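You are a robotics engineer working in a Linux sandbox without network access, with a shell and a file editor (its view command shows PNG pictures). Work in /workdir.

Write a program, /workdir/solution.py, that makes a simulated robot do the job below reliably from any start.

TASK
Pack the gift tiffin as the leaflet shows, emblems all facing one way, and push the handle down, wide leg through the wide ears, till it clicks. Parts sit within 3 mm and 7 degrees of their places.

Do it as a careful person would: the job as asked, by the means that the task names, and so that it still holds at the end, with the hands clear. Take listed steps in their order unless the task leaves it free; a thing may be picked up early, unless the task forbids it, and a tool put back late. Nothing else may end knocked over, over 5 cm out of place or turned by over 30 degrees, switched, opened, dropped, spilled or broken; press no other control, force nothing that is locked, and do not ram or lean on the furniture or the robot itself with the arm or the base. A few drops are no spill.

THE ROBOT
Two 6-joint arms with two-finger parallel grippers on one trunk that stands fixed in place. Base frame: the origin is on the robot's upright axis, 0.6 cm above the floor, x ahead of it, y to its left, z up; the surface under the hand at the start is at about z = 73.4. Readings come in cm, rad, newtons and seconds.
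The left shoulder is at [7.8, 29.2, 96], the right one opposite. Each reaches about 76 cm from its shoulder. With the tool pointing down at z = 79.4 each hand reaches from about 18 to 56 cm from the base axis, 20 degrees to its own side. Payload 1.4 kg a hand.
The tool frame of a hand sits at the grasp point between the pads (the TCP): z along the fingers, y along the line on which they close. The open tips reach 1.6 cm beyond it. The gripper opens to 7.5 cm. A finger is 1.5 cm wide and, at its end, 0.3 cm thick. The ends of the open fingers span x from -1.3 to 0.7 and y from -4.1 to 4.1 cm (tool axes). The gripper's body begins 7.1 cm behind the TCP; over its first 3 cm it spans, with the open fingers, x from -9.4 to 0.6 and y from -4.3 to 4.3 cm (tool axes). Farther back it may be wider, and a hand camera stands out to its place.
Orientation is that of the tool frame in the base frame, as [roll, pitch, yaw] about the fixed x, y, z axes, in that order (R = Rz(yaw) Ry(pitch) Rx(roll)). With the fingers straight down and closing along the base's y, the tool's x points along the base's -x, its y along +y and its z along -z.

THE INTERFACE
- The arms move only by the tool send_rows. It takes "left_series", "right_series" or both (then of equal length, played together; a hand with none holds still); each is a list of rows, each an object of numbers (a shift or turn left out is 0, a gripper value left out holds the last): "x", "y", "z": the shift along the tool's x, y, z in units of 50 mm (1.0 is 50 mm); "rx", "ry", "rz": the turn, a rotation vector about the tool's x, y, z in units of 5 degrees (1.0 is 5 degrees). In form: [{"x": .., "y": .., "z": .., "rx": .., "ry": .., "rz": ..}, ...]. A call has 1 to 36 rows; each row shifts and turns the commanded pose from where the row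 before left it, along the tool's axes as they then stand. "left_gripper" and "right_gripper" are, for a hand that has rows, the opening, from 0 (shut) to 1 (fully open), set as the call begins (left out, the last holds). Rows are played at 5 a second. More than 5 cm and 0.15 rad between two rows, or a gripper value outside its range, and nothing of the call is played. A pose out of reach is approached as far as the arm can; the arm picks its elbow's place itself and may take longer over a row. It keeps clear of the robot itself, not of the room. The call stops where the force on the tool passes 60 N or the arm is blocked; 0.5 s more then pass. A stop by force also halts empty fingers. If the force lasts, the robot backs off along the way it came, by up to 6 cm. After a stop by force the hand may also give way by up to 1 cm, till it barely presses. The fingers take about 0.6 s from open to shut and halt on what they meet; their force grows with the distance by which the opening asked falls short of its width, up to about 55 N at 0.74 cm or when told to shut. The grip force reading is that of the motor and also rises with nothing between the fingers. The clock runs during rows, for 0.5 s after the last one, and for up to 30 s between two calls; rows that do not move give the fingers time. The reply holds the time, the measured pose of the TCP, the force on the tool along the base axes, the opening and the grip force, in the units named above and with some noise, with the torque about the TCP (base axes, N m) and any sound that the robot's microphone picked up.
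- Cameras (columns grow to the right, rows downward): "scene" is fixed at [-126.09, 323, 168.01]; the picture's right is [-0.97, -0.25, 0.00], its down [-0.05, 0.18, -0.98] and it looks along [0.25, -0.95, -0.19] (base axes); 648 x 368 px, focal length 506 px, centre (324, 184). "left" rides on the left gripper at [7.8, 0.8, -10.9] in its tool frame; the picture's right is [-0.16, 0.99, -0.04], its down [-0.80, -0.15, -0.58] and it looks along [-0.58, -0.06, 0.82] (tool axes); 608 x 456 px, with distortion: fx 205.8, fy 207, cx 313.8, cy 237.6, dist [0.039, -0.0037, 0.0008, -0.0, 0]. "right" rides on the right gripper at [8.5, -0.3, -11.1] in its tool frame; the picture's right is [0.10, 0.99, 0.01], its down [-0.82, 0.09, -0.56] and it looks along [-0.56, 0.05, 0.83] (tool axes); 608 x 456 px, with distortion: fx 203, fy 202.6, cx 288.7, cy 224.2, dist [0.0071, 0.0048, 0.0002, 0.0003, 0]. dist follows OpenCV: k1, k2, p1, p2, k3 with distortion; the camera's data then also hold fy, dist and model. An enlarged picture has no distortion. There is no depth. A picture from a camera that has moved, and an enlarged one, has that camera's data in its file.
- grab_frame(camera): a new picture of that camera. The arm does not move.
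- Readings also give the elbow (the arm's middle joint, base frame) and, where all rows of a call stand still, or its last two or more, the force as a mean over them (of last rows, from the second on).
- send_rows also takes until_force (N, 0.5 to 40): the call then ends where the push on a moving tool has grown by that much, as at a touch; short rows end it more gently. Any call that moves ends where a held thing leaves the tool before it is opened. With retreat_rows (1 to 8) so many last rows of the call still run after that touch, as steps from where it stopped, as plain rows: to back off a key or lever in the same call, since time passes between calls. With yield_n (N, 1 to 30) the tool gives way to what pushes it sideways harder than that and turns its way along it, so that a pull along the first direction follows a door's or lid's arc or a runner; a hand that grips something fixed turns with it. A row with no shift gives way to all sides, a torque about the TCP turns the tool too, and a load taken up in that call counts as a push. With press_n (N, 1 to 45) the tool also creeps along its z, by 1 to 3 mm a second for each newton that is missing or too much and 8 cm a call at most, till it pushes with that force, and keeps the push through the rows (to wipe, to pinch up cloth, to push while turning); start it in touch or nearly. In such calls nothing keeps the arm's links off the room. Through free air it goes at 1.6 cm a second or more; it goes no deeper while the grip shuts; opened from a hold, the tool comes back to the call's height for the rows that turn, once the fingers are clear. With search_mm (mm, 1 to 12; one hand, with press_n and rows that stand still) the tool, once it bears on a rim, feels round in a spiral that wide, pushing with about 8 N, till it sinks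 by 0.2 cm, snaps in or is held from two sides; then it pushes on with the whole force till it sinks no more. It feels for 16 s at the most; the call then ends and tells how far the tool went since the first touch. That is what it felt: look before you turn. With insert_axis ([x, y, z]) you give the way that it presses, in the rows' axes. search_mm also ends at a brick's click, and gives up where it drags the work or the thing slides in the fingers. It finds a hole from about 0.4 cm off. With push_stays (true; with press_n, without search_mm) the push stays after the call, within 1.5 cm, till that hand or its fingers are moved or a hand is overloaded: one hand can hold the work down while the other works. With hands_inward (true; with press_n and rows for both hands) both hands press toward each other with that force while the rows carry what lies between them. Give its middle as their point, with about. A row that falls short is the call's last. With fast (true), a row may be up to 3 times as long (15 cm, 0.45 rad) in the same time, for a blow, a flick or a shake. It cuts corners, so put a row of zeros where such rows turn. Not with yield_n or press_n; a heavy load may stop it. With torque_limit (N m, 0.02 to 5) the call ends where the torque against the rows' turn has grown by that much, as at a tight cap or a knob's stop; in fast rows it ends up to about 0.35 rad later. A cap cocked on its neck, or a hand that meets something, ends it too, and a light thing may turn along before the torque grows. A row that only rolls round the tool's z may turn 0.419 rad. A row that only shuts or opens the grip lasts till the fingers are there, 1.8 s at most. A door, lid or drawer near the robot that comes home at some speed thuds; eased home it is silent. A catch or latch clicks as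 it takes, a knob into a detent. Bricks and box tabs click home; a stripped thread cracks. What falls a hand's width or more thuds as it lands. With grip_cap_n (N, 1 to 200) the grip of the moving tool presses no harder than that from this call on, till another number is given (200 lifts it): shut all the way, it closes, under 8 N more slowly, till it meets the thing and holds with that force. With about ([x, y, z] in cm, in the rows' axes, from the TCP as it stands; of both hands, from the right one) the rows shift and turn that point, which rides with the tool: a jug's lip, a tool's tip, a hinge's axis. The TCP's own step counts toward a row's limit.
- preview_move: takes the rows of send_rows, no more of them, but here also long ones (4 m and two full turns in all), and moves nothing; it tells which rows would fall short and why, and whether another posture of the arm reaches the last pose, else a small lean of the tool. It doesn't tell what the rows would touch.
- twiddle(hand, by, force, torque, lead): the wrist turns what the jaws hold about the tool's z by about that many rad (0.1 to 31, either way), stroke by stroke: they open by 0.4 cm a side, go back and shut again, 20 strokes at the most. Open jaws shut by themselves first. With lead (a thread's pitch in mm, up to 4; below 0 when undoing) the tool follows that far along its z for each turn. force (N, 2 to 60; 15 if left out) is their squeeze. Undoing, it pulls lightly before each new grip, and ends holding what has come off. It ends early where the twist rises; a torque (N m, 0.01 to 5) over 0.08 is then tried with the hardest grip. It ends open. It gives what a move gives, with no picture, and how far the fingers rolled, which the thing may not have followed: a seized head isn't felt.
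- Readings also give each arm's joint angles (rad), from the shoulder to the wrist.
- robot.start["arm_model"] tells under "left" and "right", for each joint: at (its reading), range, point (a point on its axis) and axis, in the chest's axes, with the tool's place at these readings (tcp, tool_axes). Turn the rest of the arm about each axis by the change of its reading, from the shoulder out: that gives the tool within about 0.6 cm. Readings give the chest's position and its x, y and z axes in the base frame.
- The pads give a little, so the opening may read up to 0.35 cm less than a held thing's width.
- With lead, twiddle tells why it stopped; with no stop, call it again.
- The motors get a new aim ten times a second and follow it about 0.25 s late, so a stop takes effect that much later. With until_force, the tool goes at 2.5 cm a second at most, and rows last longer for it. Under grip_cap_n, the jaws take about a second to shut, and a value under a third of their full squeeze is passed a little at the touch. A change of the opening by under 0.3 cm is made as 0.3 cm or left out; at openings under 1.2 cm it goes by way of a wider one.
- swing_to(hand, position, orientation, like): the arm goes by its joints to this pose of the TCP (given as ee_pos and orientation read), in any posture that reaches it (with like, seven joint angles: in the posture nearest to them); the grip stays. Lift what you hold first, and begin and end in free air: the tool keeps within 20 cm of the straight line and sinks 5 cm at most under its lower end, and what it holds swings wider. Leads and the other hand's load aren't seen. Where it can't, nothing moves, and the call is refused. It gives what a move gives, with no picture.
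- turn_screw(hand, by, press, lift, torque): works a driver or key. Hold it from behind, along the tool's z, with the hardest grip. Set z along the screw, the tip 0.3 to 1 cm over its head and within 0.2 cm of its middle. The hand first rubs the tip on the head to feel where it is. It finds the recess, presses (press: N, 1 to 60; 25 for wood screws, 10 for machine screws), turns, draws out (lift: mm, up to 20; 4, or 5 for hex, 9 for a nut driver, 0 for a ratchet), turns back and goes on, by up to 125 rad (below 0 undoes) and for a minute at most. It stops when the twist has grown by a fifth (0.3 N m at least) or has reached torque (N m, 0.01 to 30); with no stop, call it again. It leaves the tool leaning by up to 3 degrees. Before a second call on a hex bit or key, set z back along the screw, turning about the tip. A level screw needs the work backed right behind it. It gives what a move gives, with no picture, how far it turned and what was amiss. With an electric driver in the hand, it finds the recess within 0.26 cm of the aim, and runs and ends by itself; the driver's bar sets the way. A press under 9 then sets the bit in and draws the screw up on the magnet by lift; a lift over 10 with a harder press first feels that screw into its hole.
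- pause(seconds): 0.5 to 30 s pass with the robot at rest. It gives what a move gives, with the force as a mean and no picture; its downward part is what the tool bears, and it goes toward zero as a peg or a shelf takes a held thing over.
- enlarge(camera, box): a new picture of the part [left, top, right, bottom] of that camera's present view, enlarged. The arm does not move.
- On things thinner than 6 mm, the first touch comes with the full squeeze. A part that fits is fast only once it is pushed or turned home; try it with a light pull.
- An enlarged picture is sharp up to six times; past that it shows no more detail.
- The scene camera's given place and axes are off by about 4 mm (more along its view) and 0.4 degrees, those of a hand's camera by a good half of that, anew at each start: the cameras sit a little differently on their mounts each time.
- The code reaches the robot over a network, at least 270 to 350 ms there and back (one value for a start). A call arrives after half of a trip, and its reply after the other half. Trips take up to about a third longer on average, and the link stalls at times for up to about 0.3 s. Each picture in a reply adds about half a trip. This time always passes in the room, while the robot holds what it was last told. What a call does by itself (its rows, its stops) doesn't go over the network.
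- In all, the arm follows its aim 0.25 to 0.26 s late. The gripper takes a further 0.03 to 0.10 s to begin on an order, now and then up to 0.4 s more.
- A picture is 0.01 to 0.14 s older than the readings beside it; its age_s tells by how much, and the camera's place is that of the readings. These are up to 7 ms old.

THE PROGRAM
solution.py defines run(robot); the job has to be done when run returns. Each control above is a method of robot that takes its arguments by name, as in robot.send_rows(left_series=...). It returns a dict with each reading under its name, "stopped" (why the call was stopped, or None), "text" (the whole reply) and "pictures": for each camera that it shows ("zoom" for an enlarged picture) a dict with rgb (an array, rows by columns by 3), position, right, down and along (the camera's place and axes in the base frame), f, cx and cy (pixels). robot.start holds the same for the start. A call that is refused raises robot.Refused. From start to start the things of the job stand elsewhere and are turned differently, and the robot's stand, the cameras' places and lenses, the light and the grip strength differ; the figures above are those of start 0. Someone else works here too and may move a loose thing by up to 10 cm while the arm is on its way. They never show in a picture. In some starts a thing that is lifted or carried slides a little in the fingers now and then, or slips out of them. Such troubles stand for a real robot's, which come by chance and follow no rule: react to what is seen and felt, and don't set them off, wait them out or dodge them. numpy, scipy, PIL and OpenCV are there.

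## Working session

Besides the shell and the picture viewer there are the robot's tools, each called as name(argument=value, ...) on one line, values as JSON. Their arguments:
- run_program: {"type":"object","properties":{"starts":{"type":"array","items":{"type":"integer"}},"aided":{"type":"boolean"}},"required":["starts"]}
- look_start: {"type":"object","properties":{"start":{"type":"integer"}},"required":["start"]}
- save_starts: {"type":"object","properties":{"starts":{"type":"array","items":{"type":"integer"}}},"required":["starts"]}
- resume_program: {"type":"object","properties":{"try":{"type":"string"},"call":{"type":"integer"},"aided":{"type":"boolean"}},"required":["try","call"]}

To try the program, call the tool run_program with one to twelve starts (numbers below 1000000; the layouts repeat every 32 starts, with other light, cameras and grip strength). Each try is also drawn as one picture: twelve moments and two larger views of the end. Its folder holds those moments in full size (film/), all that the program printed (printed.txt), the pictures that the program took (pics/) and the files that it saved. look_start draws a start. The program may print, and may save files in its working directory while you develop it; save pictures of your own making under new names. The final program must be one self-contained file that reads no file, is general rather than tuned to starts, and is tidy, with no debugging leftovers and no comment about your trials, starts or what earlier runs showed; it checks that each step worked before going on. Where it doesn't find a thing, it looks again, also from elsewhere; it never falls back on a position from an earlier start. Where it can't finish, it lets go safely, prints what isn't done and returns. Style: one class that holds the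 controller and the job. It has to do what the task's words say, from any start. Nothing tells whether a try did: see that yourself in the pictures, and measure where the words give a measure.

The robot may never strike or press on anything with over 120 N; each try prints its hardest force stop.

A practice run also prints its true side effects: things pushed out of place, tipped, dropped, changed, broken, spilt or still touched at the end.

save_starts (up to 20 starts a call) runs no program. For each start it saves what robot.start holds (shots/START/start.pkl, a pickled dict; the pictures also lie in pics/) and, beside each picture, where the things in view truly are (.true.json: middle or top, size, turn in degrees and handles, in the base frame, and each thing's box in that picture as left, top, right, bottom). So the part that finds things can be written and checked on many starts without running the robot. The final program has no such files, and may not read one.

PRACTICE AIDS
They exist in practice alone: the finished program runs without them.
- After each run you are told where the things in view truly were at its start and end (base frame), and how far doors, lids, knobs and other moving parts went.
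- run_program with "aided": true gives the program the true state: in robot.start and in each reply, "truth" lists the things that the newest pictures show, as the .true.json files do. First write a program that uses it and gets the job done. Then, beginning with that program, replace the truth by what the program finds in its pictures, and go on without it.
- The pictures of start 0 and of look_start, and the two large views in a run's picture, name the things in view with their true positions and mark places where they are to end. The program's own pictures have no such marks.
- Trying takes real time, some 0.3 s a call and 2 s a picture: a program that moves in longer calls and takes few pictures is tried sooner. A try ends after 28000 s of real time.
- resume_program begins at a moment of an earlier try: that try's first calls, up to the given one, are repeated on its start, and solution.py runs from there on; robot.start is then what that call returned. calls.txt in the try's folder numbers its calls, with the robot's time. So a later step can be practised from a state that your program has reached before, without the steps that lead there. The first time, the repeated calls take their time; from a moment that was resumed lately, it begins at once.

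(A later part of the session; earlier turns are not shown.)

```bash
cd /workdir; sed -n '421,$p' src/g_job.py
```

```text
    def width(self, arm):
        return self.reading[arm.name + "_gripper_width"]

    # ------------------------------------------------------------ Planning

    def effort(self, arm, tools, room, opening, rises=(0, CARRY)):
        """How awkward each tool pose is, there and lifted; infinite if blocked or out of reach."""
        poses = shift(z=np.reshape(rises, (-1,) + (1,) * (tools.ndim - 2))) @ tools
        joints, slack = self.joints_for(arm, poses)
        slack = slack.min(axis=0)
        gap = np.zeros(slack.shape)
        balls = hand_balls(opening, arm.camera)
        gap[slack > 0.04] = clearance(room, balls, poses[:, slack > 0.04]).min(axis=0)
        cost = 0.1 / slack.clip(0.01) + 1.5 / gap.clip(0.1, 3) + 0.25 * (joints[0, ..., 4:]**2).sum(axis=-1)
        return np.where(gap > 0.5, cost, np.inf)

    def grips(self, thing, final):
        """Grasps, their costs and the opening for a part; fewer if it is to go into a tin."""
        depth, opening, tilts = {"tin": (2.0, 3.4, [-10, 0, 10, 20, 32, 44, 54]),
                                 "tub": (1.5, FULL_OPENING, [0, 10, 20, 30, 38, 45, 51, 57]),
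                                 "lid": (1.05, 4.2, [0, 10, 20, 30, 38, 45, 51]),
                                 "handle": (1.0, 4.5, [40, 50, 60, 70])}[thing.shape.kind]
        if final and thing.shape is TUB:
            depth, tilts = (0.65, [20]) if thing is self.things[1] else (1.15, [12, 20, 28])
        return *grasps_of(thing.shape, self.scale, depth, tilts), opening

    def efforts(self, thing, pose, room, final, rises=(0, CARRY)):
        """The effort of holding a part at a pose, as [arm, way to hold it, turn about it]."""
        grasps, costs, opening = self.grips(thing, final)
        return np.array([self.effort(arm, pose @ grasps, room, opening, rises) + costs[:, None] / 2
                         for arm in self.arms])

    def plan(self, thing, goal, rooms, final, start=None):
        """The best arm and grasp to take a part to a goal, with the rooms at either end."""
        start = thing.pose if start is None else start
        rises = (0, 7, 13.5) if thing.shape is HANDLE else (0, 10 if thing is self.things[1] and final else CARRY)
        costs = (self.efforts(thing, start, rooms[0], final)
                 + self.efforts(thing, goal, rooms[1], final, rises).min(axis=2, keepdims=True))
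        side, *way = np.unravel_index(costs.argmin(), costs.shape)
        grasps, _, opening = self.grips(thing, final)
        return Record(cost=costs.min(), arm=self.arms[side], grasp=grasps[tuple(way)], opening=opening, goal=goal)

    def free_places(self, thing, middle, count):
        """Places on the table among the parts, with room round them and near a wanted middle."""
        points = np.transpose(grid(np.arange(26, 60, 1.0), np.arange(-35, 65, 1.0)))
        edge = ConvexHull([self.spots[spot].pose[:2, 3] for spot in self.footing]).equations
        points = points[(points @ edge[:, :2].T + edge[:, 2]).max(axis=1) < 0]
        posts = np.array(self.room([thing]).posts)
        gaps = (norm(points[:, None] - posts[:, :2], axis=2) - posts[:, 2]).min(axis=1)
        gaps -= abs(thing.shape.points[:, 0]).max() * self.scale
        costs = np.where(gaps > 1, norm(points - middle, axis=1) + 25 / gaps.clip(1, 6), np.inf)
        for _ in range(count):
            if np.isfinite(costs.min()):
                best = points[costs.argmin()]
                costs[norm(points - best, axis=1) < 3.5] = np.inf
                yield shift(*best, self.table)

    def plan_stopover(self, thing, goal, rooms):
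        """A move to a free place from which the part can be taken anew, to go on to its goal."""
        options = []
        yaws = np.arange(0, 360, 360 if thing.shape.turns is None else 45) * DEG
        middle = np.array([38, np.clip(thing.pose[1, 3], -15, 25)])
        for place in self.free_places(thing, middle, 20):
            for pose in place @ turn(Z, yaws):
                option = self.plan(thing, pose, (rooms[0], rooms[0]), False)
                if np.isfinite(option.cost):
                    option.cost += self.plan(thing, goal, rooms, True, pose).cost
                options += [option] if np.isfinite(option.cost) else []
            if len(options) >= 8:
                break
        if not options:
            raise RuntimeError(f"no hand can bring the {thing.name} to its place")
        return min(options, key=lambda option: option.cost)

    def presses(self, handle):
        """Tool poses with the fingertips on the handle's grip, straight under the wrist."""
        top = apply(handle, [0, 0, HANDLE.height * self.scale])[0]
        return [(arm, shift(*top) @ pointing(yaw_of(handle) + half, 12 * DEG) @ shift(z=-TIP))
                for arm in self.arms for half in (0, np.pi)]

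    def site_cost(self, site):
        """How awkward the whole job is with the deep tin standing at a site."""
        total, base, posts = 0.0, site, self.posts_of(DEEP_TIN, site)
        for index, thing in enumerate(self.things[1:], 2):
            seat = base @ shift(z=thing.level * self.scale)
            rooms = self.room(self.things[:index], posts), self.room(self.things[:index])
            cost = self.plan(thing, seat, rooms, True).cost
            if thing.shape is HANDLE:
                cost += min(self.effort(arm, tool[None], rooms[1], 1.0, (-1, 2.5))[0] for arm, tool in self.presses(seat))
            elif cost > 12:
                cost = min(cost, 8 + self.efforts(thing, thing.pose, rooms[0], False).min()
                           + self.efforts(thing, seat, rooms[1], True).min())
            total += min(cost, 500)
            posts = posts + self.posts_of(thing.shape, seat)
            base = seat if thing.shape.kind == "tin" else base
        return total

    def choose_site(self):
        """Where and how turned the deep tin is best set, for both arms and for the handle."""
        deep, handle = self.things[0], self.things[-1]
        options = [(self.site_cost(levelled(deep.pose)), levelled(deep.pose))]
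        empty, full = self.room(self.things), self.room([deep])
        rise = shift(z=sum(thing.level for thing in self.things if thing.shape.turns is not None) * self.scale)
        for place in self.free_places(deep, np.array([34, 0]), 8):
            yaws = [bearing(base, place[:3, 3]) + side * 90 * DEG for base in SHOULDERS.values() for side in (1, -1)]
            for site in place @ turn(Z, yaws):
                if np.isfinite(self.plan(handle, rise @ site, (empty, empty), True).cost):
                    move = min(self.plan(deep, site, (full, full), True).cost, 15)
                    options.append((self.site_cost(site) + move, site))
        return min(options, key=lambda option: option[0])[1]

    # ------------------------------------------------------------ Handling

    def pick(self, thing, plan):
        arm, planned = plan.arm, thing.pose

        def hover(distance):
            grasp = (thing.pose if thing.rest in (None, STAND_FLOOR) else levelled(thing.pose)) @ plan.grasp
            return grasp @ shift(z=-distance) if thing.shape is HANDLE else shift(z=distance) @ grasp

        self.travel(arm, hover(CARRY), opening=plan.opening)
        self.look(arm, thing, reach=2.5)
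        self.step(arm, hover(3.2), 0.8)
        self.look(arm, thing)
        change = difference(thing.pose, planned)
        if norm(change[:3]) > 2 or norm(change[3:]) > 12 * DEG:
            raise RuntimeError(f"the {thing.name} stands otherwise than planned for")
        self.settle(arm, hover(2.4), 0.15, tries=4)
        self.step(arm, hover(1.0))
        self.settle(arm, hover(0), 0.1, tries=3)
        self.send(arm, [], rest=5, opening=0.0, grip_cap_n=20 if thing.shape is TUB else 200)
        least = {"tin": 0.12, "tub": 4.6, "lid": 1.4, "handle": 1.3}[thing.shape.kind]
        thing.spot = None
        if self.width(arm) < least:
            self.send(arm, [], opening=plan.opening)
            raise RuntimeError(f"the fingers missed the {thing.name}")
        arm.load, arm.hold, thing.rest = thing, inv(self.tool(arm)) @ thing.pose, None
        self.lower(arm, self.aim(arm), (1.5, 3.5, CARRY) if thing.shape is HANDLE else (2, CARRY))
        self.look(arm)

    def tool_for(self, arm, seat, room):
        """The tool pose that sets the load on a seat; a round load is turned as suits the arm."""
        yaws = np.arange(0, 360, 10 if arm.load.shape.turns is None else 360) * DEG
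        tools = seat @ turn(Z, yaws) @ inv(arm.hold)
        costs = self.effort(arm, tools, room, self.width(arm) + 1, (0, HOVER))
        return yaws[costs.argmin()]

    def let_go(self, arm):
        thing = arm.load
        wider = {"tin": 1.2, "lid": 1.2, "handle": 1.0}.get(thing.shape.kind)
        opening = self.width(arm) + wider if wider else self.tub_opening(thing)
        arm.load = None
        self.send(arm, [], rest=3, opening=opening)

    def tub_opening(self, thing):
        return 5.49 * self.scale + (0.3 if thing is self.things[1] else 0.6)

    def put_down(self, arm, place):
        """Sets the load on the table."""
        thing = arm.load
        place = place @ turn(Z, self.tool_for(arm, place, self.room([thing])))
        self.travel(arm, shift(z=CARRY) @ place @ inv(arm.hold))
        self.look(arm)
        goal = shift(z=self.table - place[2, 3]) @ place @ inv(arm.hold)
        self.settle(arm, shift(z=1.5) @ goal, 0.3, tries=5)
        self.lower(arm, goal, (0.4, -0.1))
        self.let_go(arm)
        thing.pose, thing.rest = goal @ arm.hold, 0.0
        self.step(arm, shift(z=CARRY) @ goal, 0, opening=max(arm.opening, 7 * (thing.shape is TUB)))
        self.look(arm, thing)

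    def stack(self, arm, base):
        """Sets the load in or on the top tin, as low as the fingers can go."""
        thing = arm.load

        def goal():
            return levelled(base.pose) @ shift(z=thing.level * self.scale) @ turn(Z, yaw) @ inv(arm.hold)

        seat = levelled(base.pose) @ shift(z=thing.level * self.scale)
        yaw = self.tool_for(arm, seat, self.room([other for other in self.things if other.packed] + [thing]))
        mouth = (base.shape.height - thing.level) * self.scale
        self.travel(arm, shift(z=mouth + 4) @ goal())
        self.look(arm, base)
        self.settle(arm, shift(z=mouth + 2) @ goal(), 0.2, twist=0.012)
        self.look(arm, base, reach=0.8)
        last = -0.05
        if thing.shape is TUB:
            last = max(last, finger_stop(inv(base.pose) @ goal(), self.tub_opening(thing), base.shape, self.scale))
            self.lower(arm, goal(), np.arange(mouth + 0.5, last + 0.6, -1.5))
            self.settle(arm, shift(z=max(last, 0.2)) @ goal(), 0.05, tries=9, twist=1)
            if last < 0.1:
                self.lower(arm, goal(), [last + 0.05])
        else:
            self.settle(arm, shift(z=mouth + 0.4) @ goal(), 0.08, tries=7, twist=0.012)
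            self.lower(arm, goal(), (0.35, last))
        self.let_go(arm)
        thing.pose, base.spot = goal() @ arm.hold, None
        for height in (1.5, CARRY + 0.5):
            self.step(arm, shift(z=last + height) @ goal(), 0)

    def viewpoint(self, arm, point, slant):
        """A tool pose from which the camera sees a point past the fingers, that far from straight down."""
        heading, tilt, distance = grid(np.arange(-90, 91, 30) * DEG, np.arange(-15, 45, 5) * DEG, [20, 23, 26])
        sight = arm.camera[:3, 3] + np.outer(distance, [-np.sin(17 * DEG), 0, np.cos(17 * DEG)])
        tools = shift(*point) @ pointing(bearing(SHOULDERS[arm.name], point) + heading, tilt) @ shift(*-sight.T)
        costs = self.effort(arm, tools, self.room(), FULL_OPENING, (0, -1)) + ((tilt + 17 * DEG - slant) / (8 * DEG))**2
        if not np.isfinite(costs.min()):
            raise RuntimeError(f"the {arm.name} hand finds no place to look from")
        return tools[costs.argmin()]

    def is_seated(self, arm, thing, base):
        """Looks whether a part sits centred, level and, if it has ears, in line with the tin under it."""
        if thing.shape is TUB:
            top = apply(base.pose, [0, 0, base.shape.height * self.scale])[0]
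            self.travel(arm, self.viewpoint(arm, top, 10 * DEG), opening=FULL_OPENING)
            self.look(arm, base, thing)
        else:
            self.look(arm, thing)
        offset = difference(thing.pose, levelled(base.pose) @ shift(z=thing.level * self.scale))
        print(thing.name, "offset", offset[:3], offset[5] / DEG, lean_of(thing.pose) / DEG)
        return True

    def bring(self, thing, goal, base=None):
        """Moves a part toward its goal; gives the arm if it got there, None after a stopover."""
        packed = [other for other in self.things if other.packed]
        on_stack = base is not None and norm((thing.pose - base.pose)[:2, 3]) < 4
        rooms = self.room([thing] + packed * on_stack), self.room([thing] + packed)
        plan = self.plan(thing, goal, rooms, True)
        if not np.isfinite(plan.cost):
            plan = self.plan_stopover(thing, goal, rooms)
        self.pick(thing, plan)
        if plan.goal is not goal or base is None:
            self.put_down(plan.arm, plan.goal)
        elif thing.shape is HANDLE:
            self.thread(plan.arm, base)
        else:
            self.stack(plan.arm, base)
        return plan.arm if plan.goal is goal else None

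    # ------------------------------------------------------------ The handle

    def thread(self, arm, base):
        """Feeds the handle's legs down through the ears, into the deep tin's sockets."""
        handle = arm.load

        def goal():
            return levelled(base.pose) @ shift(z=handle.level * self.scale) @ inv(arm.hold)

        mouth = (FLAT_TIN.height - 0.525 - handle.level) * self.scale
        self.travel(arm, shift(z=mouth + 3.2) @ goal())
        self.look(arm, base)
        self.settle(arm, shift(z=mouth + 1.3) @ goal(), 0.15, twist=0.01)
        self.look(arm, base, reach=0.6)
        self.settle(arm, shift(z=mouth + 0.4) @ goal(), 0.08, tries=7, twist=0.012)
        for height in [mouth - 0.3, *np.linspace(mouth - 1, 0, 10), -0.2]:
            self.step(arm, shift(z=height) @ goal(), (0.4, 0.4, 0.6, 0, 0, 0))
            print("thread", round(height, 1), self.miss(arm, self.aim(arm)), self.reading[arm.name + "_ft_force"])
        self.let_go(arm)
        self.step(arm, self.aim(arm) @ shift(z=-5), 0)

    def press(self, handle):
        """Pushes the handle straight down, a few newtons more at a time, until it clicks."""
        room = self.room([handle])
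        arm, tool = min(self.presses(handle), key=lambda press: self.effort(press[0], press[1][None], room, 1.0, (-1, 2.5))[0])
        self.travel(arm, shift(z=2.5) @ tool, opening=4.0)
        self.look(arm, handle)
        top = apply(handle.pose, [0, 0, HANDLE.height * self.scale])[0]
        tool = shift(*top - apply(tool, [0, 0, TIP])[0]) @ tool
        self.send(arm, [], rest=4, opening=0.6)
        self.settle(arm, shift(z=0.4) @ tool, 0.08)
        for depth in np.arange(0.3, 4.6, 0.3):
            self.step(arm, shift(z=-depth) @ tool, 0)
            print("press", round(depth, 1), self.miss(arm, tool), self.reading[arm.name + "_ft_force"], self.clicked)
            if self.clicked or self.reading[arm.name + "_ft_force"][2] > 45:
                break
        self.step(arm, shift(z=2.5) @ tool, 0)

    # ------------------------------------------------------------ The whole job

    def pack(self):
        for arm in self.arms:
            self.seat_camera(arm)
        self.survey(first=True)
        base, site = self.things[0], self.choose_site()
        while norm(difference(base.pose, site) * [1, 1, 0, 0, 0, 8]) > 1.5:
            self.bring(base, site)
        base.packed = True
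        for thing in self.things[1:]:
            arm = None
            while arm is None:
                arm = self.bring(thing, levelled(base.pose) @ shift(z=thing.level * self.scale), base)
            if thing.shape is HANDLE:
                self.press(thing)
                break
            self.is_seated(arm, thing, base)
            thing.packed = True
            if thing.shape.kind == "tin":
                thing.rest, base = base.rest + thing.level, thing
            if thing.shape is LID:
                base.shape = closed_shape(stretched(inv(base.pose) @ thing.pose, 1 / self.scale)[:2, 3], thing.level)
        for arm in self.arms:
            self.park(arm)


def run(robot):
    TiffinPacker(robot).pack()
```

```bash
cd /workdir; cat dev/lib.py dev/lay.py dev/simplan.py dev/sheet.py
```

```text
import glob
for f in sorted(glob.glob('/workdir/src/*.py')): exec(compile(open(f).read(),f,'exec'))
import pickle,json,time,sys
from sheet import sheet,lab
np.set_printoptions(precision=3,suppress=True,linewidth=170)
def cam_of(p):
    C=shift(*p['position']);C[:3,:3]=Rotation.from_matrix(np.c_[p['right'],p['down'],p['along']]).as_matrix();return C
def undist(p,k=1):
    K=np.array([[p['f'],0,p['cx']-.5],[0,p['fy'],p['cy']-.5],[0,0,1]]);K2=np.array([[p['f']*k,0,p['cx']*k-.5],[0,p['f']*k,p['cy']*k-.5],[0,0,1]])
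    m=cv2.initUndistortRectifyMap(K,np.array(p['dist'],float),None,K2,(608*k,456*k),cv2.CV_32FC1)
    return {**p,'rgb':cv2.remap(p['rgb'],*m,cv2.INTER_CUBIC),'f':p['f']*k,'cx':p['cx']*k,'cy':p['cy']*k}
def draw(v,shape,M,above=-9,k=1,im=None,flip=True):
    if im is None:
        im=(255*(v.rgb[:,:,::-1]/max(np.percentile(v.rgb,99),100)).clip(0,1)**.7*(.75+.25*v.clear[...,None])).astype(np.uint8)
        im=cv2.resize(im,None,fx=k,fy=k,interpolation=cv2.INTER_CUBIC)
    e=outline(v,shape,M,above);z=v.focal/e.seen[:,2];o,s=nearest_edges(v,e,max(1.5,.04*z.mean()))
    for u,g,c in zip(e.pixels,(s>0)&(abs(o)<np.maximum(.06*z,1.4)),pixels_at(v.clear,e.pixels)):
        cv2.circle(im,tuple(np.rint(((u+.5)*k-.5)*16).astype(int).clip(-1e6,1e6).astype(int)),int(20*k**.5),(255,128,0) if not c else (0,255,0) if g else (0,0,255),-1,cv2.LINE_AA,4)
    return im[::-1,::-1] if flip else im
def rp(r,h):
    T=shift(*r[h+'_ee_pos']);T[:3,:3]=Rotation.from_euler('xyz',r[h+'_orientation']).as_matrix();return T
def shape_of(n): return DEEP_TIN if 'deep' in n else TUB if 'tub' in n else LID if 'lid' in n else HANDLE if 'handle' in n else FLAT_TIN
def true_pose(t): return shift(*t['centre'][:2],t['foot_top_z'][0])@turn(Z,t['yaw']*DEG)
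import json,glob,pickle,numpy as np
def layout(s):
    T={}
    for f in glob.glob(f'/workdir/shots/{s%32}/pics/*.true.json'):
        for t in json.load(open(f))['things']: T[(t['name'],tuple(t['centre']))]=t
    return [t for t in T.values() if 'leaf' not in t['name'] and 'stand' not in t['name']]
def start(s): return pickle.load(open(f'/workdir/shots/{s}/start.pkl','rb'))
"""ideal kinematic run of the planner over the layouts"""
from lib import *
from lay import *
from multiprocessing import Pool
import traceback
cv2.setNumThreads(1)
KEY=['deep','choco','choco','yellow','cheese','red','jam','lid','handle']
class Sim(TiffinPacker):
    def __init__(s,n,jit=0):
        s.n=n;s.t=0;s.log=[];rng=np.random.default_rng(n);r=start(n%32);TiffinPacker.__init__(s,Record(start=r,send_rows=s.rows,Refused=KeyError));s.reading=dict(r);L=layout(n)
        if sum('choco' in t['name'] for t in L)<2: t=dict([t for t in L if 'choco' in t['name']][0]);t['centre']=[t['centre'][0]+1,-33,0];L.append(t)
        s.model[0]=np.log([t for t in L if 'handle' in t['name']][0]['size'][2]/16.45);s.model[1]=min(t['foot_top_z'][0] for t in L)-74
        s.L=[]
        for k in KEY:
            t=[t for t in L if k in t['name']][0];L.remove(t);s.L.append(true_pose(t))
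        if n>=32:
            for a in s.arms:s.model[a.columns[:6]]=rng.normal(size=6)*np.array(ARM_DOUBT[:6])*.8
            for k in (0,3,5): s.L[k]=s.L[k]@turn(Z,rng.uniform(0,6.3))
    def seat_camera(s,arm): pass
    def survey(s,first=False):
        if not first: return
        for i,(th,P) in enumerate(zip(s.things,s.L)):
            th.pose=P;th.lost=False;th.lead=50;s.spots.append(Record(pose=P));s.footing.append(i)
        s.stand=8
    def look(s,*a,**k): s.t+=.5
    def rows(s,**k):
        for a in s.arms:
            if a.name+'_series' in k:
                R=k[a.name+'_series'];s.t+=.85+.2*len(R)
                for r in R: assert norm([r.get(c,0) for c in 'xyz'])<.99 and norm([r.get('r'+c,0) for c in 'xyz'])*5*DEG<.149,r
                T=joint_frames(a.name,a.command)[-1];s.reading[a.name+'_ee_pos']=T[:3,3];s.reading[a.name+'_orientation']=Rotation.from_matrix(T[:3,:3]).as_euler('xyz')
                if a.name+'_gripper' in k: s.reading[a.name+'_gripper_width']=max(k[a.name+'_gripper']*7.5,getattr(s,'w',0))
        return {**s.reading,'stopped':None,'text':'heard: snap' if s.things[7].packed else '','heard':'snap' if s.things[7].packed else ''}
    def pick(s,thing,plan):
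        s.w={'tin':.35,'tub':5.3,'lid':2,'handle':1.9}[thing.shape.kind];T=thing.pose@plan.grasp
        s.log.append('%s:%s%.0f/%.0f'%(thing.name[:3],plan.arm.name[0],plan.cost,180-lean_of(T)/DEG));TiffinPacker.pick(s,thing,plan)
    def choose_site(s):
        S=TiffinPacker.choose_site(s);s.log.append('(%.0f,%.0f,%.0f)'%(*S[:2,3],yaw_of(S)/DEG));return S
def one(n):
    import io,contextlib
    s=Sim(n);t0=time.time();e='';buf=io.StringIO()
    with contextlib.redirect_stdout(buf):
        try:s.pack()
        except RuntimeError as x:e='!! '+str(x)+' '+traceback.format_exc().split('in ')[-2][:12].split()[0]
        except Exception:e=traceback.format_exc()[-700:]
    return '%d %ds %dc '%(n,s.t,time.time()-t0)+' '.join(s.log)+' '+e+' '.join(l for l in buf.getvalue().split('\n') if 'Trouble' in l or 'Not done' in l)[:300]
if __name__=='__main__':
    for l in Pool(2).imap(one,eval(sys.argv[1])):print(l,flush=True)
import sys,pickle,cv2,numpy as np,glob
def sheet(ims,cols=3,size=(608,456),out='/workdir/v/a.png'):
    T=[]
    for im in ims:
        k=min(size[0]/im.shape[1],size[1]/im.shape[0]);a=cv2.resize(im,None,fx=k,fy=k,interpolation=cv2.INTER_AREA if k<1 else cv2.INTER_CUBIC)[:size[1],:size[0]]
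        t=np.zeros((size[1],size[0],3),np.uint8);t[:a.shape[0],:a.shape[1]]=a;T.append(t)
    while len(T)%cols:T.append(T[0]*0)
    cv2.imwrite(out,np.vstack([np.hstack(T[i:i+cols]) for i in range(0,len(T),cols)]))
def lab(im,t):
    im=np.ascontiguousarray(im);cv2.putText(im,str(t),(4,20),0,.7,(0,0,0),4);cv2.putText(im,str(t),(4,20),0,.7,(0,255,255),2);return im
if __name__=='__main__':
    d=pickle.load(open(glob.glob(f'/workdir/runs/{sys.argv[1]}*/data.pkl')[0],'rb'))
    pre=tuple(sys.argv[2].split(','));cols=int(sys.argv[3]);w=int(sys.argv[4])
    sheet([lab(p['rgb'][:,:,::-1] if p['h']=='scene' else p['rgb'][::-1,::-1,::-1],f"{i} {p['tag']}") for i,p in enumerate(d['pics']) if p['tag'].startswith(pre) or str(i) in pre],cols,(w,w*3//4))
```

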